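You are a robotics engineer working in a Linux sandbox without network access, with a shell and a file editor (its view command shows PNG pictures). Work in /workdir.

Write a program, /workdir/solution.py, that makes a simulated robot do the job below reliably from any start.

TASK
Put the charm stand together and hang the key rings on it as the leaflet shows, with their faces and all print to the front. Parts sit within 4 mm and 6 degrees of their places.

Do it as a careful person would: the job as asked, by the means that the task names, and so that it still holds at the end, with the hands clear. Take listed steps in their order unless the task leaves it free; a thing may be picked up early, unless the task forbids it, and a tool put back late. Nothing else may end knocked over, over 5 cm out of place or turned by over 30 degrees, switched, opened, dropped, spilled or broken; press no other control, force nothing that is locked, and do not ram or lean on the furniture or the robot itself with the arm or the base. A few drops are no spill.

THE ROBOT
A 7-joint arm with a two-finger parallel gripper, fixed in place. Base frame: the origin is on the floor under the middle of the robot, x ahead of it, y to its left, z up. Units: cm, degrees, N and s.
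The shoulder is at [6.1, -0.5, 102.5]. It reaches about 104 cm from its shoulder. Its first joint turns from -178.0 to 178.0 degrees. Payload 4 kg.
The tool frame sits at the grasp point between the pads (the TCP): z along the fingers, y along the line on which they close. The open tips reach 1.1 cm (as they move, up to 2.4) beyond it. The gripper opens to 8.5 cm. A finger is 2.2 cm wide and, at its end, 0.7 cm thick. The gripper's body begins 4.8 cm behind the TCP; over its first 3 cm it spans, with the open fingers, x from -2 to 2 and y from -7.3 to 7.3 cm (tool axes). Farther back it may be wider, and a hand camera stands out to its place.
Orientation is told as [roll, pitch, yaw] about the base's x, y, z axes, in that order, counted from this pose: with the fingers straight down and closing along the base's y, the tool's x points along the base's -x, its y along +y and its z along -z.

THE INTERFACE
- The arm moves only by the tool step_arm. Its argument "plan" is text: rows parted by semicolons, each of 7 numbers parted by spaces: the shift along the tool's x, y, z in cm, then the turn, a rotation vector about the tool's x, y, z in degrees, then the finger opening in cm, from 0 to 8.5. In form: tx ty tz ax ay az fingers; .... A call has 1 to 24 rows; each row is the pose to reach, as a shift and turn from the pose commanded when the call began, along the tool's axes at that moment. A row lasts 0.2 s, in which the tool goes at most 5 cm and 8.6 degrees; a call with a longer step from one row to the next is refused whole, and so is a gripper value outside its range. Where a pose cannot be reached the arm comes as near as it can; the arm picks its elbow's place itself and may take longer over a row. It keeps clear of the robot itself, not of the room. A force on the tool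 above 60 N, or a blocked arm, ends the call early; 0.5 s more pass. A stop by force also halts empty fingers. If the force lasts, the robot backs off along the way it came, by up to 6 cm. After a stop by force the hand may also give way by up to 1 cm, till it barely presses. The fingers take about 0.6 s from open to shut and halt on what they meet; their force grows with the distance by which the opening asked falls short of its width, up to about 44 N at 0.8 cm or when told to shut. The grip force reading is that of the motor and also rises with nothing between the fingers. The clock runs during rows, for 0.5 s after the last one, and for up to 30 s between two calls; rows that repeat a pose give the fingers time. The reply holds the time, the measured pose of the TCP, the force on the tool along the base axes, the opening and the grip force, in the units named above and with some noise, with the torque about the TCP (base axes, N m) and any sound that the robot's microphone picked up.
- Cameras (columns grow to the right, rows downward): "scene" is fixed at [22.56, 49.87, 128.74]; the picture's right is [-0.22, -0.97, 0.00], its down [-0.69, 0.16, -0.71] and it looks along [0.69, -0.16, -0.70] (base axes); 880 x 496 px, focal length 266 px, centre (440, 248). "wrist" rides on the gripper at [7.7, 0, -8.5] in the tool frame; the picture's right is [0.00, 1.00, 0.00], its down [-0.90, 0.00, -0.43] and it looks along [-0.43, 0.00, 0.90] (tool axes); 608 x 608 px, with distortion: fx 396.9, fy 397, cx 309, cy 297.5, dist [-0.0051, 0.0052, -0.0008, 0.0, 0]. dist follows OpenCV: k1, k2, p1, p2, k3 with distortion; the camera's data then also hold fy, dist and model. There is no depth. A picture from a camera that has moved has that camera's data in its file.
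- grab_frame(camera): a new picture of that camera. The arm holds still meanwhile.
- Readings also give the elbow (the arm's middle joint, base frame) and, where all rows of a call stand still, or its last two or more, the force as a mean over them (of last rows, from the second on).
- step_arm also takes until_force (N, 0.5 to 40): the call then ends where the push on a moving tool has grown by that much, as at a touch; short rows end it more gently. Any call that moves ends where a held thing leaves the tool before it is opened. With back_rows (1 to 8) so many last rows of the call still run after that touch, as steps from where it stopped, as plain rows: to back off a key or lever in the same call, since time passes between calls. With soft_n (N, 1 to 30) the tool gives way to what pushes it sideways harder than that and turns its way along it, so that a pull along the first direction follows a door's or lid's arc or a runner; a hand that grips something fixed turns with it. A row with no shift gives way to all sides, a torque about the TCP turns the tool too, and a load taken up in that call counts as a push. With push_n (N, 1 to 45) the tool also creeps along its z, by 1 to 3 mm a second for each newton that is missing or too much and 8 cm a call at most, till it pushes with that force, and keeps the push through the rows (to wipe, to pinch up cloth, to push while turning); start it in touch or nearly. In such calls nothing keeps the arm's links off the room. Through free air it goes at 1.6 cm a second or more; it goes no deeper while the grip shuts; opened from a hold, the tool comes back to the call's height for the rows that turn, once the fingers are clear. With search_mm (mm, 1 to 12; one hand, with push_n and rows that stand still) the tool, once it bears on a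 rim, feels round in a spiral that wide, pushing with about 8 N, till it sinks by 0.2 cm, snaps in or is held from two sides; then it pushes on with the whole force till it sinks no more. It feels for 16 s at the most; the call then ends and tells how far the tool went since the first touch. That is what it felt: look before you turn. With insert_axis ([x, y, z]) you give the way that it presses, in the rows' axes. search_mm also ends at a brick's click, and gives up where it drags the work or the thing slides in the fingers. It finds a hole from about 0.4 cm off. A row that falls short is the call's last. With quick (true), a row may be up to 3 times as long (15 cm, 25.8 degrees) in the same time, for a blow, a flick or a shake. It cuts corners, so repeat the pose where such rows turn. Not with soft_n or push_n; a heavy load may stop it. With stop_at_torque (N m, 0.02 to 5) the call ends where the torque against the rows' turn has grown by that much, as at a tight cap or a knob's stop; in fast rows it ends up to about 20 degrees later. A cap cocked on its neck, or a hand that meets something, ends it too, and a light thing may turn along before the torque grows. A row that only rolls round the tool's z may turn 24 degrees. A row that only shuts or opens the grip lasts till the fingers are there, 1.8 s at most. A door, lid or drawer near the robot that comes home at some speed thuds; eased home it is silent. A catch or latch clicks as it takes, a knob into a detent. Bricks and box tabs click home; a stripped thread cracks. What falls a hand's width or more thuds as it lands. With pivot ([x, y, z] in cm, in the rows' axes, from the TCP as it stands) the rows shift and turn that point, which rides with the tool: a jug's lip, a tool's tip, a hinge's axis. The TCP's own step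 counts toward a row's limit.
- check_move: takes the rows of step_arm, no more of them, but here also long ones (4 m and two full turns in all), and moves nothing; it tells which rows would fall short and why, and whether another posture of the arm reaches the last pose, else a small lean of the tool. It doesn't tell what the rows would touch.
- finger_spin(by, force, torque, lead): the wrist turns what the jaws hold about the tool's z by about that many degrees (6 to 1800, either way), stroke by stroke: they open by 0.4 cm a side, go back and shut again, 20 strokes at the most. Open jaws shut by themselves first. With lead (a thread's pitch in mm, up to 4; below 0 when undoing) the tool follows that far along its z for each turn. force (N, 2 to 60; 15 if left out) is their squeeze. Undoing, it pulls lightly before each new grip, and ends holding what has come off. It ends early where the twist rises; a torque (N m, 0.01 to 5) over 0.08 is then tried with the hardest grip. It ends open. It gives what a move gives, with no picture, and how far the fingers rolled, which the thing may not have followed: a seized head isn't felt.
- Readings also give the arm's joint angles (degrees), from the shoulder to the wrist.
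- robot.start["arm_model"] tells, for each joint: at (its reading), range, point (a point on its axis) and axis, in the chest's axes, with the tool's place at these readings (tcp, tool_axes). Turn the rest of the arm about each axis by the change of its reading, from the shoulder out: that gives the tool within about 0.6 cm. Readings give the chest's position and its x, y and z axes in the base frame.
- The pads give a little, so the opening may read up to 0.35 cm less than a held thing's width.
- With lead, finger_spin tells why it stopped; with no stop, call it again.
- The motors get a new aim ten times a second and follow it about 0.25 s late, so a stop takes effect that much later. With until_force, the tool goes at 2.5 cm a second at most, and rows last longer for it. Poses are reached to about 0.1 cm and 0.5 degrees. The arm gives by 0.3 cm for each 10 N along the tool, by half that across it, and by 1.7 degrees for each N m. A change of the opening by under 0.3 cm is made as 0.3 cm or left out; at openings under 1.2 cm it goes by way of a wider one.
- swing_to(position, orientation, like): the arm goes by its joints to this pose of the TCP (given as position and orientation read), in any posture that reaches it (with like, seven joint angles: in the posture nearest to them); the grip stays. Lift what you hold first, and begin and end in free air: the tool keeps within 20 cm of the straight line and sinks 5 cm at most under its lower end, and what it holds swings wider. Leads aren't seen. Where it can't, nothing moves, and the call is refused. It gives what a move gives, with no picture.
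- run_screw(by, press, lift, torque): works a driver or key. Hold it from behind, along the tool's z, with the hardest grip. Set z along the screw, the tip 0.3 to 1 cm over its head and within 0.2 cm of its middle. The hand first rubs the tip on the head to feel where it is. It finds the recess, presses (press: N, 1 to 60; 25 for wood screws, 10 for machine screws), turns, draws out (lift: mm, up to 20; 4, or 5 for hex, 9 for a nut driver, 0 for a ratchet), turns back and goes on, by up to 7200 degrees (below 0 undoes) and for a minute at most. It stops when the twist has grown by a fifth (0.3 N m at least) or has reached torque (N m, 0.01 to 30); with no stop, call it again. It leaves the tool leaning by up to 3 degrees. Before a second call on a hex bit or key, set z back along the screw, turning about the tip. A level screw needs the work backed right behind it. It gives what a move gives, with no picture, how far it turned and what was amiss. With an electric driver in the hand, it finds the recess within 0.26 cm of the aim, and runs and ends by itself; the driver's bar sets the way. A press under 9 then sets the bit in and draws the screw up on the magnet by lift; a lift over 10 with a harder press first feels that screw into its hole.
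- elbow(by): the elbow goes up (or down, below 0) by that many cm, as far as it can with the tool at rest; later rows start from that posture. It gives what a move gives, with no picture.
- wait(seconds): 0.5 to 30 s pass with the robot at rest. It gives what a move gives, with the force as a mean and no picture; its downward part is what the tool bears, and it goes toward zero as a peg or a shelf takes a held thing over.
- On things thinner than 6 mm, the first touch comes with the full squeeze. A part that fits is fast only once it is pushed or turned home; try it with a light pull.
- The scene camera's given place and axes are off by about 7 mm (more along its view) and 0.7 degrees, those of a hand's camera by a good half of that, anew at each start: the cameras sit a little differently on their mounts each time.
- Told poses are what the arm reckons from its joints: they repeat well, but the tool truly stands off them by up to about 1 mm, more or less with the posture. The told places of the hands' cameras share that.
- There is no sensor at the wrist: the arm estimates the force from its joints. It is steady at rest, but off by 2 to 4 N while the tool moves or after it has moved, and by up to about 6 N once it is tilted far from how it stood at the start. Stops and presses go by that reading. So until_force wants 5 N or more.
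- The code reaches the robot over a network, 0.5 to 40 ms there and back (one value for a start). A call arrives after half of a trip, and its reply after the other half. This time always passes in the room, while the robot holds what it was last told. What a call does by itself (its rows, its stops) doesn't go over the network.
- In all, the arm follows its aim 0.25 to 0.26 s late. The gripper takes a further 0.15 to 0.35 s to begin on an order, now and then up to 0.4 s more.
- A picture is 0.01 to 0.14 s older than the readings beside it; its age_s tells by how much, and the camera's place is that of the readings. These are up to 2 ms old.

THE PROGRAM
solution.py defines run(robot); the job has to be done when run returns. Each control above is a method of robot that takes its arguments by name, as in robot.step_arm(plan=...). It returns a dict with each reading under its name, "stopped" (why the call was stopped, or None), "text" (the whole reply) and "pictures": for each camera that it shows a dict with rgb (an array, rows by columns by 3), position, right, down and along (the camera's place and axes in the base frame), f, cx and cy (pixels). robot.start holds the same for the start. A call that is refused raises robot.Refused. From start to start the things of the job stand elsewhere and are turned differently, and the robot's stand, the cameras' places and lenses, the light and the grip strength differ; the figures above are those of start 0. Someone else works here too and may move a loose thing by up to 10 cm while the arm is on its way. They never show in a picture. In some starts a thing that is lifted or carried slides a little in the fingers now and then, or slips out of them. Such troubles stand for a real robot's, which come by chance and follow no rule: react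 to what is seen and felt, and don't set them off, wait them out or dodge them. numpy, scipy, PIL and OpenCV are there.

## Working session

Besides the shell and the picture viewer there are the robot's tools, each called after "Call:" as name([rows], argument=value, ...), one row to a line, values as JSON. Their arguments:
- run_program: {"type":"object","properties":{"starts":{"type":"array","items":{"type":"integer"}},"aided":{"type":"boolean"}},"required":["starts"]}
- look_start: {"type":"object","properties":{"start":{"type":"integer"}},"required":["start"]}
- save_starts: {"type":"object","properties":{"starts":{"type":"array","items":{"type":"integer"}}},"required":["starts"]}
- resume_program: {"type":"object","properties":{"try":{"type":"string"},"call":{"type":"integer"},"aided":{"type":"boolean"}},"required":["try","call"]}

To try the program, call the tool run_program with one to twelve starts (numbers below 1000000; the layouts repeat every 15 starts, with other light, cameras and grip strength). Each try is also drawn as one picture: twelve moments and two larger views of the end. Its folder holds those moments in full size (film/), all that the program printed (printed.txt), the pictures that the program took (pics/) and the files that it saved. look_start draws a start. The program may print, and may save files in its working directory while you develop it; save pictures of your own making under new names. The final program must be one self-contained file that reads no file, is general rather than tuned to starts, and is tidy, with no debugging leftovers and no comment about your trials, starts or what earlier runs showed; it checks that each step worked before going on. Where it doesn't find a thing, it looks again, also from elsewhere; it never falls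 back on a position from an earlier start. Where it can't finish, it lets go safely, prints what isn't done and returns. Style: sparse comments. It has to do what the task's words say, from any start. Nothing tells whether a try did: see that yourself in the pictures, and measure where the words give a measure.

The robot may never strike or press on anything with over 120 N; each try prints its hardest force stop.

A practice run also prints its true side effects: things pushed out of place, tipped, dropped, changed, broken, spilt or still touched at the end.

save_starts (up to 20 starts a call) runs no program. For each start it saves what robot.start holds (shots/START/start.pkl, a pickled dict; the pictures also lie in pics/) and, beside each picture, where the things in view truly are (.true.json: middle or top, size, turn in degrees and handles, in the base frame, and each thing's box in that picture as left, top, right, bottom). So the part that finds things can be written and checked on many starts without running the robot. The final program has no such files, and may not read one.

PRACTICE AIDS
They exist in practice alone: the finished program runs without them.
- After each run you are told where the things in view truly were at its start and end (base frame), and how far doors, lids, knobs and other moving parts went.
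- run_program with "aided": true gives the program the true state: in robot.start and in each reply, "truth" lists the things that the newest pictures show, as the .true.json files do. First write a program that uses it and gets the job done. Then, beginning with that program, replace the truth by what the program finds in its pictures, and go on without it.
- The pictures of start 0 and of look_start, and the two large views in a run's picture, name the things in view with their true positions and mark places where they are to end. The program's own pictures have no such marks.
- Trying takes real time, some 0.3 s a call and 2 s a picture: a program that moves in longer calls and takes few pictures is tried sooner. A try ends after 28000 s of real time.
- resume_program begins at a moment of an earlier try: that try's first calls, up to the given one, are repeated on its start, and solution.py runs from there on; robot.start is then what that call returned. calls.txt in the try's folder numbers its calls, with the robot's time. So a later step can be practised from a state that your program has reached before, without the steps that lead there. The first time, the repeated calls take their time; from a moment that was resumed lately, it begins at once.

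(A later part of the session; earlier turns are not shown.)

Call:
run_program(starts=[272,273,274,275,276,277,278,279,280,281,282,283])

```text
start 272: the program ran to its end; ended at 701 s after 492 calls; force stops 0; side effects: none; picture: runs/061_start272/film.png
truly, at the start (base frame, cm): slotted stand base middle [66.0, 36.2, 75.2], turned -162.0 degrees; stepped side panel middle [73.7, 17.1, 85.4], turned -44.0 degrees; stepped side panel middle [79.1, 11.8, 85.4], turned -44.0 degrees; peg rail middle [45.9, 48.0, 76.1], turned 42.0 degrees; peg rail middle [41.9, 52.5, 76.1], turned 42.0 degrees; header sign middle [37.0, 58.0, 78.4], turned 42.0 degrees; price tag middle [60.1, 1.7, 76.5], turned -59.0 degrees; pink clay dish middle [92.6, 8.0, 75.1], turned 76.0 degrees; green clay dish middle [81.3, -1.3, 75.1], turned -35.0 degrees; orange cat key ring middle [37.6, 19.2, 77.3], turned -30.0 degrees; green cat key ring middle [53.8, 10.1, 77.3], turned -30.0 degrees; orange cat key ring middle [43.0, 16.2, 77.3], turned -30.0 degrees; green cat key ring middle [48.4, 13.1, 77.3], turned -30.0 degrees; blue bear key ring middle [46.0, 21.4, 77.3], turned -30.0 degrees; yellow bear key ring middle [51.4, 18.3, 77.3], turned -30.0 degrees; blue bear key ring middle [56.8, 15.3, 77.3], turned -30.0 degrees
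truly, at the end (base frame, cm): slotted stand base middle [61.0, 34.3, 75.2], turned -23.0 degrees; stepped side panel middle [72.5, 32.8, 85.4], turned -23.0 degrees; stepped side panel middle [51.9, 41.4, 85.4], turned -23.0 degrees; peg rail middle [62.1, 36.8, 95.1], turned -23.0 degrees; peg rail middle [60.5, 33.1, 86.3], turned -23.0 degrees; header sign middle [63.6, 40.4, 97.5], turned -23.0 degrees; price tag middle [58.6, 28.2, 77.5], turned -23.0 degrees; pink clay dish middle [53.2, 31.7, 77.0], turned 113.0 degrees; green clay dish middle [64.7, 26.9, 77.0], turned 2.0 degrees; orange cat key ring middle [62.6, 31.8, 84.4], turned -22.0 degrees; green cat key ring middle [67.2, 29.8, 84.4], turned -23.0 degrees; orange cat key ring middle [53.4, 35.6, 84.4], turned -24.0 degrees; green cat key ring middle [58.0, 33.7, 84.4], turned -22.0 degrees; blue bear key ring middle [54.9, 39.2, 93.2], turned -24.0 degrees; yellow bear key ring middle [59.6, 37.2, 93.2], turned -25.0 degrees; blue bear key ring middle [64.2, 35.4, 93.2], turned -22.0 degrees
The stand is built and the key rings are hung.

start 273: the program ran to its end; ended at 779 s after 525 calls; force stops 0; side effects: none; picture: runs/061_start273/film.png
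truly, at the start (base frame, cm): slotted stand base middle [56.7, 32.2, 75.2], turned 162.0 degrees; stepped side panel middle [76.2, 17.2, 85.4], turned -43.0 degrees; stepped side panel middle [81.7, 12.0, 85.4], turned -43.0 degrees; peg rail middle [35.5, 42.3, 76.1], turned 41.0 degrees; peg rail middle [31.5, 46.8, 76.1], turned 41.0 degrees; header sign middle [26.7, 52.3, 78.4], turned 41.0 degrees; price tag middle [68.2, 2.9, 76.5], turned -17.0 degrees; pink clay dish middle [58.6, -5.3, 75.1], turned 91.0 degrees; green clay dish middle [76.1, -4.4, 75.1], turned 163.0 degrees; orange cat key ring middle [37.2, 18.7, 77.3], turned -55.0 degrees; green cat key ring middle [47.8, 3.4, 77.3], turned -55.0 degrees; orange cat key ring middle [40.7, 13.6, 77.3], turned -55.0 degrees; green cat key ring middle [44.2, 8.5, 77.3], turned -55.0 degrees; blue bear key ring middle [45.7, 17.0, 77.3], turned -55.0 degrees; yellow bear key ring middle [49.2, 11.9, 77.3], turned -55.0 degrees; blue bear key ring middle [52.7, 6.8, 77.3], turned -55.0 degrees
truly, at the end (base frame, cm): slotted stand base middle [54.9, 33.7, 75.2], turned -17.0 degrees; stepped side panel middle [66.5, 33.4, 85.4], turned -17.0 degrees; stepped side panel middle [45.0, 39.8, 85.4], turned -17.0 degrees; peg rail middle [55.6, 36.3, 95.1], turned -17.0 degrees; peg rail middle [54.5, 32.5, 86.3], turned -17.0 degrees; header sign middle [56.8, 40.1, 97.5], turned -17.0 degrees; price tag middle [52.9, 27.4, 77.5], turned -17.0 degrees; pink clay dish middle [47.4, 30.3, 77.0], turned 135.0 degrees; green clay dish middle [59.3, 26.7, 77.0], turned -169.0 degrees; orange cat key ring middle [47.1, 34.2, 84.4], turned -14.0 degrees; green cat key ring middle [61.6, 29.9, 84.4], turned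 -17.0 degrees; orange cat key ring middle [56.8, 31.2, 84.4], turned -20.0 degrees; green cat key ring middle [51.9, 32.8, 84.4], turned -16.0 degrees; blue bear key ring middle [57.8, 35.2, 93.2], turned -18.0 degrees; yellow bear key ring middle [62.6, 33.7, 93.2], turned -20.0 degrees; blue bear key ring middle [48.3, 38.1, 93.2], turned -18.0 degrees
The stand is built and the key rings are hung.

start 274: the program ran to its end; ended at 692 s after 485 calls; force stops 0; side effects: none; picture: runs/061_start274/film.png
truly, at the start (base frame, cm): slotted stand base middle [66.1, 30.3, 75.2], turned 40.0 degrees; stepped side panel middle [81.0, 14.9, 85.4], turned -17.0 degrees; stepped side panel middle [88.2, 12.7, 85.4], turned -17.0 degrees; peg rail middle [42.5, 33.9, 76.1], turned 48.0 degrees; peg rail middle [38.0, 37.9, 76.1], turned 48.0 degrees; header sign middle [32.5, 42.8, 78.4], turned 48.0 degrees; price tag middle [75.6, -2.4, 76.5], turned -77.0 degrees; pink clay dish middle [67.7, 6.2, 75.1], turned -79.0 degrees; green clay dish middle [79.6, -16.0, 75.1], turned 131.0 degrees; orange cat key ring middle [42.6, 11.9, 77.3], turned -47.0 degrees; green cat key ring middle [55.4, -1.6, 77.3], turned -47.0 degrees; orange cat key ring middle [46.9, 7.4, 77.3], turned -47.0 degrees; green cat key ring middle [51.1, 2.9, 77.3], turned -47.0 degrees; blue bear key ring middle [51.2, 11.5, 77.3], turned -47.0 degrees; yellow bear key ring middle [55.5, 7.0, 77.3], turned -47.0 degrees; blue bear key ring middle [59.7, 2.5, 77.3], turned -47.0 degrees
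truly, at the end (base frame, cm): slotted stand base middle [66.5, 32.7, 75.2], turned -19.0 degrees; stepped side panel middle [78.1, 31.8, 85.4], turned -19.0 degrees; stepped side panel middle [56.9, 39.2, 85.4], turned -19.0 degrees; peg rail middle [67.4, 35.2, 95.1], turned -19.0 degrees; peg rail middle [66.0, 31.5, 86.3], turned -19.0 degrees; header sign middle [68.6, 38.9, 97.5], turned -19.0 degrees; price tag middle [64.3, 26.4, 77.5], turned -19.0 degrees; pink clay dish middle [58.8, 29.5, 77.0], turned -69.0 degrees; green clay dish middle [70.5, 25.5, 77.0], turned 172.0 degrees; orange cat key ring middle [68.2, 30.3, 84.4], turned -19.0 degrees; green cat key ring middle [72.9, 28.6, 84.4], turned -19.0 degrees; orange cat key ring middle [58.9, 33.5, 84.4], turned -19.0 degrees; green cat key ring middle [63.6, 31.8, 84.4], turned -19.0 degrees; blue bear key ring middle [60.0, 37.3, 93.2], turned -22.0 degrees; yellow bear key ring middle [64.7, 35.6, 93.2], turned -23.0 degrees; blue bear key ring middle [69.5, 34.1, 93.2], turned -19.0 degrees
The stand is built and the key rings are hung.

start 275: the program ran to its end; ended at 757 s after 516 calls; force stops 0; side effects: none; picture: runs/061_start275/film.png
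truly, at the start (base frame, cm): slotted stand base middle [63.7, 38.6, 75.2], turned -28.0 degrees; stepped side panel middle [82.3, 22.7, 85.4], turned -20.0 degrees; stepped side panel middle [89.4, 20.1, 85.4], turned -20.0 degrees; peg rail middle [40.5, 43.8, 76.1], turned 49.0 degrees; peg rail middle [36.0, 47.8, 76.1], turned 49.0 degrees; header sign middle [30.5, 52.6, 78.4], turned 49.0 degrees; price tag middle [70.6, 15.5, 76.5], turned -58.0 degrees; pink clay dish middle [63.3, 11.8, 75.1], turned -65.0 degrees; green clay dish middle [74.7, -6.3, 75.1], turned 152.0 degrees; orange cat key ring middle [38.2, 30.1, 77.3], turned -49.0 degrees; green cat key ring middle [50.4, 16.1, 77.3], turned -49.0 degrees; orange cat key ring middle [42.3, 25.4, 77.3], turned -49.0 degrees; green cat key ring middle [46.3, 20.7, 77.3], turned -49.0 degrees; blue bear key ring middle [46.8, 29.4, 77.3], turned -49.0 degrees; yellow bear key ring middle [50.8, 24.7, 77.3], turned -49.0 degrees; blue bear key ring middle [54.9, 20.0, 77.3], turned -49.0 degrees
truly, at the end (base frame, cm): slotted stand base middle [63.7, 38.6, 75.2], turned -14.0 degrees; stepped side panel middle [75.3, 38.8, 85.4], turned -14.0 degrees; stepped side panel middle [53.6, 44.2, 85.4], turned -14.0 degrees; peg rail middle [64.3, 41.2, 95.1], turned -14.0 degrees; peg rail middle [63.4, 37.3, 86.3], turned -14.0 degrees; header sign middle [65.3, 45.0, 97.5], turned -14.0 degrees; price tag middle [62.1, 32.2, 77.5], turned -14.0 degrees; pink clay dish middle [56.3, 34.8, 77.0], turned -22.0 degrees; green clay dish middle [68.5, 31.8, 77.0], turned -142.0 degrees; orange cat key ring middle [55.9, 38.8, 84.4], turned -14.0 degrees; green cat key ring middle [60.8, 37.6, 84.4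], turned -14.0 degrees; orange cat key ring middle [65.7, 36.3, 84.4], turned -14.0 degrees; green cat key ring middle [70.4, 35.0, 84.4], turned -14.0 degrees; blue bear key ring middle [66.6, 40.3, 93.2], turned -14.0 degrees; yellow bear key ring middle [61.7, 41.4, 93.2], turned -14.0 degrees; blue bear key ring middle [57.0, 42.5, 93.2], turned -17.0 degrees
Trouble: the green dish was not gripped.
The stand is built and the key rings are hung.

start 276: the program ran to its end; ended at 728 s after 514 calls; force stops 0; side effects: none; picture: runs/061_start276/film.png
truly, at the start (base frame, cm): slotted stand base middle [70.3, 33.5, 75.2], turned 53.0 degrees; stepped side panel middle [83.2, 15.2, 85.4], turned -57.0 degrees; stepped side panel middle [87.4, 8.8, 85.4], turned -57.0 degrees; peg rail middle [41.4, 36.5, 76.1], turned 31.0 degrees; peg rail middle [38.3, 41.7, 76.1], turned 31.0 degrees; header sign middle [34.6, 48.0, 78.4], turned 31.0 degrees; price tag middle [72.2, 9.2, 76.5], turned -22.0 degrees; pink clay dish middle [78.0, -12.5, 75.1], turned -81.0 degrees; green clay dish middle [69.6, -4.1, 75.1], turned 40.0 degrees; orange cat key ring middle [44.2, 25.3, 77.3], turned -61.0 degrees; green cat key ring middle [53.2, 9.0, 77.3], turned -61.0 degrees; orange cat key ring middle [47.2, 19.8, 77.3], turned -61.0 degrees; green cat key ring middle [50.2, 14.4, 77.3], turned -61.0 degrees; blue bear key ring middle [52.4, 22.7, 77.3], turned -61.0 degrees; yellow bear key ring middle [55.4, 17.3, 77.3], turned -61.0 degrees; blue bear key ring middle [58.4, 11.9, 77.3], turned -61.0 degrees
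truly, at the end (base frame, cm): slotted stand base middle [69.6, 33.7, 75.2], turned -12.0 degrees; stepped side panel middle [81.2, 34.3, 85.4], turned -12.0 degrees; stepped side panel middle [59.3, 38.9, 85.4], turned -12.0 degrees; peg rail middle [70.2, 36.3, 95.1], turned -12.0 degrees; peg rail middle [69.4, 32.4, 86.3], turned -12.0 degrees; header sign middle [71.0, 40.2, 97.5], turned -12.0 degrees; price tag middle [68.4, 27.2, 77.5], turned -12.0 degrees; pink clay dish middle [62.4, 29.6, 77.0], turned -36.0 degrees; green clay dish middle [74.7, 27.1, 77.0], turned 91.0 degrees; orange cat key ring middle [61.9, 33.5, 84.4], turned -14.0 degrees; green cat key ring middle [66.8, 32.5, 84.4], turned -12.0 degrees; orange cat key ring middle [71.7, 31.5, 84.4], turned -11.0 degrees; green cat key ring middle [76.6, 30.4, 84.4], turned -12.0 degrees; blue bear key ring middle [72.5, 35.4, 93.2], turned -12.0 degrees; yellow bear key ring middle [77.4, 34.4, 93.2], turned -13.0 degrees; blue bear key ring middle [62.7, 37.4, 93.2], turned -13.0 degrees
The stand is built and the key rings are hung.

start 277: the program ran to its end; ended at 711 s after 499 calls; force stops 0; side effects: none; picture: runs/061_start277/film.png
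truly, at the start (base frame, cm): slotted stand base middle [68.8, 32.1, 75.2], turned -49.0 degrees; stepped side panel middle [82.6, 15.4, 85.4], turned -41.0 degrees; stepped side panel middle [88.3, 10.4, 85.4], turned -41.0 degrees; peg rail middle [40.6, 40.1, 76.1], turned 46.0 degrees; peg rail middle [36.3, 44.3, 76.1], turned 46.0 degrees; header sign middle [31.1, 49.4, 78.4], turned 46.0 degrees; price tag middle [75.0, 3.8, 76.5], turned -37.0 degrees; pink clay dish middle [83.5, -1.2, 75.1], turned 68.0 degrees; green clay dish middle [63.6, -0.9, 75.1], turned -90.0 degrees; orange cat key ring middle [43.6, 25.4, 77.3], turned -55.0 degrees; green cat key ring middle [54.2, 10.1, 77.3], turned -55.0 degrees; orange cat key ring middle [47.1, 20.3, 77.3], turned -55.0 degrees; green cat key ring middle [50.6, 15.2, 77.3], turned -55.0 degrees; blue bear key ring middle [52.0, 23.7, 77.3], turned -55.0 degrees; yellow bear key ring middle [55.6, 18.6, 77.3], turned -55.0 degrees; blue bear key ring middle [59.1, 13.5, 77.3], turned -55.0 degrees
truly, at the end (base frame, cm): slotted stand base middle [66.7, 36.3, 75.2], turned -14.0 degrees; stepped side panel middle [78.4, 36.5, 85.4], turned -14.0 degrees; stepped side panel middle [56.6, 41.9, 85.4], turned -14.0 degrees; peg rail middle [67.4, 38.9, 95.1], turned -14.0 degrees; peg rail middle [66.4, 35.0, 86.3], turned -14.0 degrees; header sign middle [68.3, 42.7, 97.5], turned -14.0 degrees; price tag middle [65.2, 29.8, 77.5], turned -13.0 degrees; pink clay dish middle [59.3, 32.5, 77.0], turned 127.0 degrees; green clay dish middle [71.5, 29.4, 77.0], turned -37.0 degrees; orange cat key ring middle [59.0, 36.4, 84.4], turned -15.0 degrees; green cat key ring middle [63.9, 35.2, 84.4],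 turned -14.0 degrees; orange cat key ring middle [68.7, 34.0, 84.4], turned -14.0 degrees; green cat key ring middle [73.7, 32.8, 84.4], turned -14.0 degrees; blue bear key ring middle [69.6, 37.9, 93.2], turned -14.0 degrees; yellow bear key ring middle [64.9, 39.1, 93.2], turned -17.0 degrees; blue bear key ring middle [59.9, 40.2, 93.2], turned -17.0 degrees
The stand is built and the key rings are hung.

start 278: the program ran to its end; ended at 735 s after 500 calls; force stops 0; side effects: none; picture: runs/061_start278/film.png
truly, at the start (base frame, cm): slotted stand base middle [65.7, 33.1, 75.2], turned -44.0 degrees; stepped side panel middle [76.6, 17.6, 85.4], turned -39.0 degrees; stepped side panel middle [82.4, 12.8, 85.4], turned -39.0 degrees; peg rail middle [52.6, 49.9, 76.1], turned 47.0 degrees; peg rail middle [48.2, 53.9, 76.1], turned 47.0 degrees; header sign middle [42.8, 58.9, 78.4], turned 47.0 degrees; price tag middle [72.3, 6.3, 76.5], turned -12.0 degrees; pink clay dish middle [67.7, -5.0, 75.1], turned 126.0 degrees; green clay dish middle [101.3, 13.1, 75.1], turned -131.0 degrees; orange cat key ring middle [43.4, 20.7, 77.3], turned -35.0 degrees; green cat key ring middle [58.5, 9.9, 77.3], turned -35.0 degrees; orange cat key ring middle [48.4, 17.1, 77.3], turned -35.0 degrees; green cat key ring middle [53.5, 13.5, 77.3], turned -35.0 degrees; blue bear key ring middle [51.9, 22.0, 77.3], turned -35.0 degrees; yellow bear key ring middle [56.9, 18.4, 77.3], turned -35.0 degrees; blue bear key ring middle [62.0, 14.8, 77.3], turned -35.0 degrees
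truly, at the end (base frame, cm): slotted stand base middle [62.7, 32.8, 75.2], turned -25.0 degrees; stepped side panel middle [74.1, 30.7, 85.4], turned -25.0 degrees; stepped side panel middle [53.9, 40.3, 85.4], turned -25.0 degrees; peg rail middle [63.8, 35.2, 95.1], turned -25.0 degrees; peg rail middle [62.1, 31.6, 86.3], turned -25.0 degrees; header sign middle [65.5, 38.8, 97.5], turned -26.0 degrees; price tag middle [59.9, 26.8, 77.5], turned -25.0 degrees; pink clay dish middle [54.7, 30.5, 77.0], turned 160.0 degrees; green clay dish middle [66.0, 25.2, 77.0], turned -52.0 degrees; orange cat key ring middle [64.2, 30.2, 84.4], turned -26.0 degrees; green cat key ring middle [68.7, 28.0, 84.4], turned -26.0 degrees; orange cat key ring middle [55.2, 34.5, 84.4], turned -25.0 degrees; green cat key ring middle [59.7, 32.2, 84.4], turned -28.0 degrees; blue bear key ring middle [56.8, 38.1, 93.2], turned -26.0 degrees; yellow bear key ring middle [61.4, 36.0, 93.2], turned -25.0 degrees; blue bear key ring middle [65.9, 33.9, 93.2], turned -26.0 degrees
The stand is built and the key rings are hung.

start 279: the program ran to its end; ended at 761 s after 534 calls; force stops 0; side effects: none; picture: runs/061_start279/film.png
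truly, at the start (base frame, cm): slotted stand base middle [56.2, 38.9, 75.2], turned -3.0 degrees; stepped side panel middle [75.0, 25.1, 85.4], turned -48.0 degrees; stepped side panel middle [80.1, 19.4, 85.4], turned -48.0 degrees; peg rail middle [33.8, 46.8, 76.1], turned 44.0 degrees; peg rail middle [29.6, 51.2, 76.1], turned 44.0 degrees; header sign middle [24.6, 56.5, 78.4], turned 44.0 degrees; price tag middle [61.6, 8.7, 76.5], turned -23.0 degrees; pink clay dish middle [70.5, -6.5, 75.1], turned 152.0 degrees; green clay dish middle [82.9, 8.2, 75.1], turned -160.0 degrees; orange cat key ring middle [26.8, 26.3, 77.3], turned -48.0 degrees; green cat key ring middle [39.2, 12.5, 77.3], turned -48.0 degrees; orange cat key ring middle [30.9, 21.7, 77.3], turned -48.0 degrees; green cat key ring middle [35.1, 17.1, 77.3], turned -48.0 degrees; blue bear key ring middle [35.4, 25.7, 77.3], turned -48.0 degrees; yellow bear key ring middle [39.5, 21.1, 77.3], turned -48.0 degrees; blue bear key ring middle [43.7, 16.5, 77.3], turned -48.0 degrees
truly, at the end (base frame, cm): slotted stand base middle [56.3, 39.0, 75.2], turned -3.0 degrees; stepped side panel middle [67.6, 41.5, 85.4], turned -3.0 degrees; stepped side panel middle [45.3, 42.6, 85.4], turned -3.0 degrees; peg rail middle [56.4, 41.8, 95.1], turned -3.0 degrees; peg rail middle [56.2, 37.8, 86.3], turned -3.0 degrees; header sign middle [56.6, 45.7, 97.5], turned -3.0 degrees; price tag middle [56.0, 32.4, 77.5], turned -3.0 degrees; pink clay dish middle [49.8, 33.9, 77.0], turned -151.0 degrees; green clay dish middle [62.2, 33.3, 77.0], turned -102.0 degrees; orange cat key ring middle [48.6, 37.6, 84.4], turned -5.0 degrees; green cat key ring middle [53.6, 37.5, 84.4], turned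 -4.0 degrees; orange cat key ring middle [58.6, 37.3, 84.4], turned -3.0 degrees; green cat key ring middle [63.6, 36.9, 84.4], turned -1.0 degrees; blue bear key ring middle [58.8, 41.4, 93.2], turned -4.0 degrees; yellow bear key ring middle [64.0, 41.0, 93.2], turned -2.0 degrees; blue bear key ring middle [48.9, 41.7, 93.2], turned -4.0 degrees
Trouble: the load slipped out of the fingers.
The stand is built and the key rings are hung.

start 280: the program ran to its end; ended at 781 s after 542 calls; force stops 0; side effects: none; picture: runs/061_start280/film.png
truly, at the start (base frame, cm): slotted stand base middle [66.3, 41.8, 75.2], turned 166.0 degrees; stepped side panel middle [82.4, 21.9, 85.4], turned -77.0 degrees; stepped side panel middle [84.1, 14.5, 85.4], turned -77.0 degrees; peg rail middle [44.3, 49.8, 76.1], turned 43.0 degrees; peg rail middle [40.3, 54.2, 76.1], turned 43.0 degrees; header sign middle [35.3, 59.5, 78.4], turned 43.0 degrees; price tag middle [73.0, 7.7, 76.5], turned -62.0 degrees; pink clay dish middle [67.0, 0.7, 75.1], turned -153.0 degrees; green clay dish middle [76.8, -6.2, 75.1], turned 99.0 degrees; orange cat key ring middle [44.2, 24.4, 77.3], turned -47.0 degrees; green cat key ring middle [56.9, 10.8, 77.3], turned -47.0 degrees; orange cat key ring middle [48.4, 19.9, 77.3], turned -47.0 degrees; green cat key ring middle [52.7, 15.3, 77.3], turned -47.0 degrees; blue bear key ring middle [52.8, 24.0, 77.3], turned -47.0 degrees; yellow bear key ring middle [57.0, 19.4, 77.3], turned -47.0 degrees; blue bear key ring middle [61.3, 14.9, 77.3], turned -47.0 degrees
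truly, at the end (base frame, cm): slotted stand base middle [64.5, 39.2, 75.2], turned -11.0 degrees; stepped side panel middle [76.0, 40.0, 85.4], turned -11.0 degrees; stepped side panel middle [54.1, 44.3, 85.4], turned -11.0 degrees; peg rail middle [65.0, 41.8, 95.1], turned -11.0 degrees; peg rail middle [64.2, 37.9, 86.3], turned -11.0 degrees; header sign middle [65.7, 45.7, 97.5], turned -11.0 degrees; price tag middle [63.3, 32.8, 77.5], turned -11.0 degrees; pink clay dish middle [57.3, 35.1, 77.0], turned -105.0 degrees; green clay dish middle [69.6, 32.7, 77.0], turned 153.0 degrees; orange cat key ring middle [66.6, 37.0, 84.4], turned -11.0 degrees; green cat key ring middle [71.4, 36.0, 84.4], turned -11.0 degrees; orange cat key ring middle [56.7, 38.9, 84.4], turned -11.0 degrees; green cat key ring middle [61.6, 38.0, 84.4], turned -11.0 degrees; blue bear key ring middle [57.5, 42.8, 93.2], turned -12.0 degrees; yellow bear key ring middle [62.4, 41.9, 93.2], turned -11.0 degrees; blue bear key ring middle [67.3, 41.0, 93.2], turned -14.0 degrees
Trouble: the base is not where it was.
The stand is built and the key rings are hung.

start 281: the program ran to its end; ended at 756 s after 525 calls; force stops 0; side effects: none; picture: runs/061_start281/film.png
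truly, at the start (base frame, cm): slotted stand base middle [62.3, 33.5, 75.2], turned 133.0 degrees; stepped side panel middle [86.0, 31.3, 85.4], turned -48.0 degrees; stepped side panel middle [91.0, 25.6, 85.4], turned -48.0 degrees; peg rail middle [39.9, 43.3, 76.1], turned 21.0 degrees; peg rail middle [37.7, 48.8, 76.1], turned 21.0 degrees; header sign middle [35.0, 55.7, 78.4], turned 21.0 degrees; price tag middle [78.1, 19.9, 76.5], turned -70.0 degrees; pink clay dish middle [72.9, 8.9, 75.1], turned -91.0 degrees; green clay dish middle [74.6, -7.4, 75.1], turned -120.0 degrees; orange cat key ring middle [45.0, 24.1, 77.3], turned -53.0 degrees; green cat key ring middle [56.2, 9.3, 77.3], turned -53.0 degrees; orange cat key ring middle [48.7, 19.2, 77.3], turned -53.0 degrees; green cat key ring middle [52.5, 14.2, 77.3], turned -53.0 degrees; blue bear key ring middle [53.5, 22.8, 77.3], turned -53.0 degrees; yellow bear key ring middle [57.3, 17.8, 77.3], turned -53.0 degrees; blue bear key ring middle [61.0, 12.9, 77.3], turned -53.0 degrees
truly, at the end (base frame, cm): slotted stand base middle [65.5, 37.9, 75.2], turned -15.0 degrees; stepped side panel middle [77.1, 37.9, 85.4], turned -15.0 degrees; stepped side panel middle [55.5, 43.7, 85.4], turned -15.0 degrees; peg rail middle [66.2, 40.5, 95.1], turned -15.0 degrees; peg rail middle [65.2, 36.7, 86.3], turned -15.0 degrees; header sign middle [67.2, 44.3, 97.5], turned -15.0 degrees; price tag middle [63.9, 31.5, 77.5], turned -15.0 degrees; pink clay dish middle [58.1, 34.3, 77.0], turned -45.0 degrees; green clay dish middle [70.2, 31.1, 77.0], turned -76.0 degrees; orange cat key ring middle [57.7, 38.1, 84.4], turned -18.0 degrees; green cat key ring middle [62.6, 36.9, 84.4],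 turned -17.0 degrees; orange cat key ring middle [67.6, 35.7, 84.4], turned -14.0 degrees; green cat key ring middle [72.3, 34.2, 84.4], turned -15.0 degrees; blue bear key ring middle [58.8, 42.0, 93.2], turned -15.0 degrees; yellow bear key ring middle [63.6, 40.8, 93.2], turned -17.0 degrees; blue bear key ring middle [68.5, 39.6, 93.2], turned -16.0 degrees
The stand is built and the key rings are hung.

start 282: the program ran to its end; ended at 746 s after 508 calls; force stops 0; side effects: none; picture: runs/061_start282/film.png
truly, at the start (base frame, cm): slotted stand base middle [65.3, 41.8, 75.2], turned -49.0 degrees; stepped side panel middle [74.8, 20.4, 85.4], turned -26.0 degrees; stepped side panel middle [81.6, 17.0, 85.4], turned -26.0 degrees; peg rail middle [46.2, 48.1, 76.1], turned 48.0 degrees; peg rail middle [41.7, 52.2, 76.1], turned 48.0 degrees; header sign middle [36.3, 57.1, 78.4], turned 48.0 degrees; price tag middle [69.3, 9.0, 76.5], turned -6.0 degrees; pink clay dish middle [76.3, -2.1, 75.1], turned -163.0 degrees; green clay dish middle [53.7, 29.6, 75.1], turned 95.0 degrees; orange cat key ring middle [34.2, 24.1, 77.3], turned -37.0 degrees; green cat key ring middle [49.1, 12.9, 77.3], turned -37.0 degrees; orange cat key ring middle [39.2, 20.3, 77.3], turned -37.0 degrees; green cat key ring middle [44.1, 16.6, 77.3], turned -37.0 degrees; blue bear key ring middle [42.8, 25.1, 77.3], turned -37.0 degrees; yellow bear key ring middle [47.7, 21.4, 77.3], turned -37.0 degrees; blue bear key ring middle [52.7, 17.7, 77.3], turned -37.0 degrees
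truly, at the end (base frame, cm): slotted stand base middle [61.3, 39.9, 75.2], turned -19.0 degrees; stepped side panel middle [72.9, 39.2, 85.4], turned -18.0 degrees; stepped side panel middle [51.6, 46.3, 85.4], turned -19.0 degrees; peg rail middle [62.2, 42.4, 95.1], turned -19.0 degrees; peg rail middle [60.9, 38.7, 86.3], turned -19.0 degrees; header sign middle [63.4, 46.2, 97.5], turned -19.0 degrees; price tag middle [59.3, 33.6, 77.5], turned -18.0 degrees; pink clay dish middle [53.6, 36.7, 77.0], turned -133.0 degrees; green clay dish middle [65.6, 32.7, 77.0], turned 128.0 degrees; orange cat key ring middle [63.2, 37.3, 84.4], turned -18.0 degrees; green cat key ring middle [58.4, 38.9, 84.4], turned -21.0 degrees; orange cat key ring middle [53.7, 40.5, 84.4], turned -21.0 degrees; green cat key ring middle [67.9, 35.7, 84.4], turned -17.0 degrees; blue bear key ring middle [64.4, 41.2, 93.2], turned -18.0 degrees; yellow bear key ring middle [59.6, 42.8, 93.2], turned -21.0 degrees; blue bear key ring middle [54.9, 44.4, 93.2], turned -19.0 degrees
Trouble: the pink dish was not gripped.
The stand is built and the key rings are hung.

start 283: the program ran to its end; ended at 689 s after 476 calls; force stops 0; side effects: none; picture: runs/061_start283/film.png
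truly, at the start (base frame, cm): slotted stand base middle [71.5, 28.0, 75.2], turned -127.0 degrees; stepped side panel middle [75.6, 6.4, 85.4], turned -42.0 degrees; stepped side panel middle [81.2, 1.3, 85.4], turned -42.0 degrees; peg rail middle [48.4, 34.0, 76.1], turned 51.0 degrees; peg rail middle [43.8, 37.8, 76.1], turned 51.0 degrees; header sign middle [38.1, 42.4, 78.4], turned 51.0 degrees; price tag middle [70.0, -8.8, 76.5], turned -51.0 degrees; pink clay dish middle [73.8, -18.7, 75.1], turned -19.0 degrees; green clay dish middle [89.3, -4.4, 75.1], turned 52.0 degrees; orange cat key ring middle [41.0, 12.5, 77.3], turned -43.0 degrees; green cat key ring middle [54.6, -0.2, 77.3], turned -43.0 degrees; orange cat key ring middle [45.6, 8.2, 77.3], turned -43.0 degrees; green cat key ring middle [50.1, 4.0, 77.3], turned -43.0 degrees; blue bear key ring middle [49.7, 12.6, 77.3], turned -43.0 degrees; yellow bear key ring middle [54.2, 8.4, 77.3], turned -43.0 degrees; blue bear key ring middle [58.7, 4.1, 77.3], turned -43.0 degrees
truly, at the end (base frame, cm): slotted stand base middle [65.5, 26.3, 75.2], turned -33.0 degrees; stepped side panel middle [76.6, 22.8, 85.4], turned -32.0 degrees; stepped side panel middle [57.7, 34.9, 85.4], turned -33.0 degrees; peg rail middle [66.9, 28.6, 95.1], turned -33.0 degrees; peg rail middle [64.8, 25.2, 86.3], turned -33.0 degrees; header sign middle [69.0, 31.9, 97.5], turned -33.0 degrees; price tag middle [61.9, 20.8, 77.5], turned -33.0 degrees; pink clay dish middle [57.3, 25.1, 77.0], turned 12.0 degrees; green clay dish middle [67.7, 18.4, 77.0], turned 80.0 degrees; orange cat key ring middle [66.7, 23.5, 84.4], turned -32.0 degrees; green cat key ring middle [70.8, 20.8, 84.4], turned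 -31.0 degrees; orange cat key ring middle [58.3, 28.9, 84.4], turned -32.0 degrees; green cat key ring middle [62.4, 26.3, 84.4], turned -33.0 degrees; blue bear key ring middle [68.9, 27.0, 93.2], turned -32.0 degrees; yellow bear key ring middle [64.6, 29.7, 93.2], turned -33.0 degrees; blue bear key ring middle [60.5, 32.3, 93.2], turned -33.0 degrees
The stand is built and the key rings are hung.
```

```bash
cd /workdir && cmp solution.py dev/final061.py && echo same && cat dev/t134.py | head -30 && cat dev/t123.py && cat dev/t124.py && cat dev/t126.py && cat dev/t133.py; ls
```

```text
same
D={
260:"63.7 38.4 -14|75.3 38.6;53.6 44.1;64.4 41.0;63.4 37.2;65.3 44.8;62.1 32.0;56.4 34.6;68.4 31.5|56.0 38.6 -17;60.8 37.4 -17;65.6 36.1 -14;70.5 34.8 -13;66.7 40.0 -14;61.8 41.3 -16;56.9 42.4 -14",
261:"69.5 33.7 -12|81.1 34.4;59.2 39.0;70.0 36.4;69.2 32.5;70.8 40.2;68.2 27.3;62.3 29.7;74.6 27.1|61.8 33.7 -11;66.6 32.5 -12;71.7 31.4 -10;76.6 30.4 -11;72.3 35.4 -12;77.2 34.4 -12;62.5 37.5 -13",
262:"66.7 36.0 -14|78.3 36.1;56.6 41.7;67.3 38.6;66.3 34.7;68.3 42.4;65.1 29.6;59.2 32.2;71.3 29.1|58.9 36.1 -16;63.8 34.9 -14;68.7 33.8 -14;73.6 32.4 -12;69.6 37.6 -14;64.8 38.9 -16;60.0 39.9 -17",
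263:"61.6 31.9 -30|72.8 29.0;53.4 40.1;63.0 34.3;61.0 30.8;64.9 37.7;58.4 26.2;53.5 30.3;64.4 24.1|63.1 29.2 -29;67.2 26.6 -29;54.3 34.1 -29;58.5 31.7 -31;56.2 37.6 -31;60.5 35.2 -28;65.0 32.6 -29",
264:"56.2 39.0 -3|67.5 41.5;45.2 42.6;56.3 41.7;56.1 37.7;56.5 45.6;55.8 32.4;49.7 33.9;62.1 33.3|48.6 37.7 -1;53.5 37.5 -2;58.6 37.3 -2;63.5 36.9 -1;58.8 41.2 -3;63.9 41.0 -2;48.7 41.6 -5",
265:"64.5 40.5 -7|76.0 42.1;53.7 44.8;64.8 43.2;64.3 39.2;65.3 47.1;63.7 33.9;57.6 35.8;70.0 34.3|66.7 38.5 -7;71.7 37.9 -7;56.8 39.7 -8;61.8 39.2 -8;57.4 43.6 -10;62.2 43.2 -7;67.2 42.4 -7",
266:"66.3 38.0 -10|77.9 38.9;55.9 43.0;66.8 40.7;66.1 36.7;67.5 44.5;65.2 31.5;59.1 33.9;71.6 31.6|58.6 37.7 -10;63.6 36.7 -12;68.5 35.7 -14;73.3 35.0 -10;59.3 41.7 -12;64.2 40.7 -13;69.1 39.9 -10",
267:"61.6 41.1 -13|73.2 41.4;51.4 46.6;62.2 43.7;61.3 39.8;63.1 47.5;60.1 34.6;54.3 37.2;66.4 34.3|63.7 38.9 -13;58.8 39.9 -13;53.8 41.1 -14;68.5 37.6 -17;64.5 42.8 -14;59.6 43.9 -16;54.8 45.2 -14",
268:"65.8 26.4 -32|76.9 23.0;57.9 34.8;67.2 28.7;65.1 25.3;69.3 32.0;62.4 20.8;57.6 25.0;68.3 18.4|67.1 23.6 -32;71.3 20.9 -32;58.5 28.8 -33;62.8 26.2 -32;69.1 26.9 -31;64.7 29.5 -35;60.6 32.1 -35",
269:"62.5 38.2 -13|74.1 38.6;52.3 43.7;63.1 40.9;62.2 37.0;64.0 44.7;60.9 31.8;55.1 34.4;67.3 31.5|54.8 38.3 -13;59.6 37.1 -13;64.4 35.9 -14;69.4 34.7 -14;65.3 39.8 -14;60.6 41.0 -16;55.6 42.1 -16",
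270:"64.3 31.9 -32|75.4 28.6;56.4 40.4;65.8 34.2;63.6 30.8;67.8 37.5;60.9 26.3;56.2 30.5;66.7 24.0|65.5 29.2 -32;69.8 26.5 -32;57.0 34.5 -32;61.2 31.8 -33;59.1 37.8 -35;63.4 35.3 -32;67.6 32.6 -32",
271:"61.4 39.7 -13|73.0 40.2;51.1 45.1;62.0 42.3;61.1 38.4;62.8 46.1;59.9 33.2;54.1 35.8;66.4 33.0|63.5 37.4 -12;58.6 38.5 -13;53.6 39.7 -15;68.2 36.2 -11;64.4 41.3 -10;59.3 42.4 -17;54.5 43.5 -13",
}
if __name__=='__main__':
    import t123,t124
    t123.go(D); t124.go('055',D)
import numpy as np,sys
D={
212:"61.0 35.5 -22|72.5 34.0;51.8 42.6;62.0 38.0;60.5 34.3;63.5 41.6;58.5 29.4;53.2 32.8;64.7 28.1|62.7 33.0 -23;67.3 31.0 -22;53.4 36.7 -23;58.1 34.8 -23;54.9 40.6 -23;59.5 38.6 -23;64.2 36.7 -23",
213:"56.8 32.5 -20|68.4 31.5;47.4 39.2;57.8 35.1;56.4 31.3;59.1 38.8;54.6 26.3;49.1 29.6;60.9 25.3|49.1 33.6 -22;63.3 28.2 -19;58.6 30.0 -21;53.8 31.8 -21;59.9 33.8 -20;64.6 32.1 -20;50.5 37.2 -21",
214:"66.4 32.4 -20|77.9 31.4;56.8 39.0;67.3 34.9;65.9 31.2;68.6 38.6;64.2 26.1;58.7 29.4;70.4 25.1|68.2 29.9 -19;72.9 28.2 -20;58.7 33.2 -21;63.5 31.5 -22;60.1 36.9 -22;64.7 35.4 -20;69.4 33.7 -20",
215:"63.7 38.6 -14|75.3 38.9;53.5 44.2;64.3 41.3;63.4 37.4;65.2 45.1;62.2 32.2;56.3 34.8;68.6 31.9|56.0 38.7 -14;60.9 37.7 -13;65.8 36.3 -13;70.5 35.1 -14;66.6 40.2 -14;61.7 41.4 -15;56.9 42.6 -15",
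216:"69.3 33.4 -12|80.9 34.1;59.0 38.7;69.8 36.1;69.0 32.2;70.6 39.9;67.9 27.0;62.1 29.3;74.3 26.8|61.6 33.3 -11;66.5 32.3 -11;71.5 31.2 -10;76.2 30.2 -14;72.1 35.2 -13;77.0 34.2 -12;62.5 37.1 -15",
217:"66.7 36.3 -14|78.3 36.5;56.6 41.9;67.3 38.9;66.4 35.0;68.3 42.7;65.1 29.9;59.3 32.5;71.3 29.5|59.0 36.5 -14;63.8 35.2 -13;68.7 34.1 -14;73.6 32.8 -14;69.6 37.8 -15;64.7 39.0 -16;60.0 40.4 -17",
218:"61.8 32.0 -30|73.0 28.9;53.7 40.2;63.2 34.3;61.2 30.9;65.1 37.7;58.6 26.3;53.7 30.5;64.5 24.2|63.1 29.1 -32;67.4 26.7 -31;54.4 34.3 -32;58.8 31.8 -33;56.4 37.7 -31;60.7 35.2 -31;65.1 32.8 -31",
219:"56.4 39.3 -2|67.7 41.9;45.3 42.7;56.5 42.0;56.4 38.0;56.6 45.9;56.2 32.7;49.9 34.1;62.4 33.6|48.8 38.0 -3;53.8 37.7 -3;58.8 37.5 -1;63.9 37.2 0;58.9 41.5 -3;63.9 41.4 -3;48.9 41.9 -3",
220:"63.8 39.8 -12|75.4 40.5;53.5 45.1;64.3 42.5;63.5 38.6;65.1 46.3;62.5 33.4;56.5 35.7;68.8 33.2|65.8 37.6 -14;70.7 36.6 -13;56.0 39.6 -14;61.0 38.7 -12;56.8 43.5 -14;61.8 42.8 -13;66.8 41.5 -15",
221:"65.3 38.3 -15|76.9 38.2;55.3 44.1;66.0 40.8;65.0 37.0;67.1 44.6;63.6 31.9;57.8 34.7;70.0 31.4|57.6 38.6 -16;62.4 37.2 -18;67.3 35.9 -15;72.1 34.7 -16;58.6 42.3 -19;63.6 41.1 -19;68.3 39.8 -18",
222:"62.3 40.9 -14|74.0 41.1;52.2 46.6;63.0 43.6;62.0 39.7;64.0 47.4;60.8 34.5;54.9 37.2;67.1 34.1|64.4 38.7 -14;59.6 39.8 -16;54.7 41.0 -16;69.3 37.4 -12;65.3 42.5 -14;60.4 43.8 -17;55.5 44.9 -15",
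223:"65.3 26.3 -32|76.4 22.9;57.4 34.7;66.7 28.6;64.6 25.2;68.8 31.9;61.9 20.7;57.1 24.9;67.8 18.3|66.5 23.3 -33;70.8 20.8 -32;58.0 28.6 -35;62.3 26.0 -34;68.7 26.9 -31;64.3 29.5 -34;60.2 32.0 -34",
}
def go(D):
  for k,s in D.items():
    b,p,c=s.split('|'); b=np.array(b.split(),float)
    p=np.array([x.split() for x in p.split(';')],float); c=np.array([x.split() for x in c.split(';')],float)
    d=p[0]-p[1]; d=d*np.sign(d[0]); a=np.arctan2(d[1],d[0]); R=np.array([[np.cos(a),-np.sin(a)],[np.sin(a),np.cos(a)]])
    P=(p-b[:2])@R; C=(c[:,:2]-b[:2])@R
    P[:2]=P[:2][np.argsort(-P[:2,0])]; P[2:4]=P[2:4][np.argsort(-P[2:4,1])]
    want=np.array([[11.2,3],[-11.2,3],[0,2.65],[0,-1.35],[0,6.7],[0,-6.6],[-6.2,-5.5],[6.2,-5.5]])
    cx=np.array([[-7.5,2.5],[-2.5,7.5]]*3+[[-7.5,2.5]])[[0,1,0,1,0,1,0]]
    ex=np.abs(C[:,:1]-cx).min(1); ey=C[:,1]-np.array([-1.67]*4+[2.33]*3)
    print(k,'parts',np.linalg.norm(P-want,axis=1).max().round(2),'rings',np.hypot(ex,ey).round(2),'yaw',np.abs(c[:,2]-np.degrees(a)).max().round(1))
if __name__=='__main__': go(D)
from m1 import *
from t116 import stand
import t123
def go(prefix,D):
  ims=[]
  for s,txt in D.items():
    run=f'{prefix}_start{s}'
    P=finalviews(run); ks=sorted(P)
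    mount,lens=calibrate([mkview(P[k],8.5) for k in ks[:5]])
    B=flat(*map(float,txt.split('|')[0].split()))
    mem=stand(); W=group(mem); shapes=[CAT]*4+[BEAR]*4; out=[]
    for k in (5,7):
        place=CHARM_PLACES[k][1]; S=BEAR
        c=[c for c in ks if norm(gap(B@place@shift(y=-3.5)@RING_PUSH,mkview(P[c],1.3,mount,lens).tool)[:3])<1][-1]
        v=mkview(P[c],1.3,mount,lens)
        T,fit=hunt([v],W,B,(0.7,0.7,0.1,0.1,0.1,2),NUDGES,(),frame(B[:3,3]),0.58)
        others=[(T@U,s_.boxes) for s_,U in mem]+[(T@p,s_.boxes) for i,((_,p),s_) in enumerate(zip(CHARM_PLACES,shapes)) if i!=k]
        U0=T@place@shift(y=-0.3)
        U,f=hunt([v],S,U0,(0.1,0.4,0.03,0.4,5,8),TWISTS,others,U0@shift(z=CHARM_WEIGHT_Z),0.8)
        m=misfit(S,T@place,U); out.append(f'{norm(m[:3]):.2f}cm {norm(m[3:]):.1f}deg fit {f.share:.2f}')
        if k==5: ims.append(small(np.array(P[c]['rgb'][:456,76:532]),330,s))
    print(s,out,flush=True)
  tile(ims,cols=4)
if __name__=='__main__': go('049',t123.D)
from m1 import *
run=sys.argv[1]; P=finalviews(run)
cs=list(map(int,sys.argv[3:])); n=int(sys.argv[2])
tile([small(P[c]['rgb'],n,c) for c in cs],cols=1320//n)
from m1 import *
ims=[]
for run,cs in (('053_start243',(127,142,145,148)),('054_start253',(127,132,135,138)),('054_start259',(340,346,355,361,367,376,388,400,415,421,427,433))):
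    P=finalviews(run)
    for c in cs:
        im=np.array(P[c]['rgb'])
        if run.endswith('259'): im=np.array(im[130:400,170:440])
        ims.append(small(im,300,run[-3:]+':'+str(c)))
tile(ims,cols=4)
dev
pics
runs
shots
solution.py
start0
```

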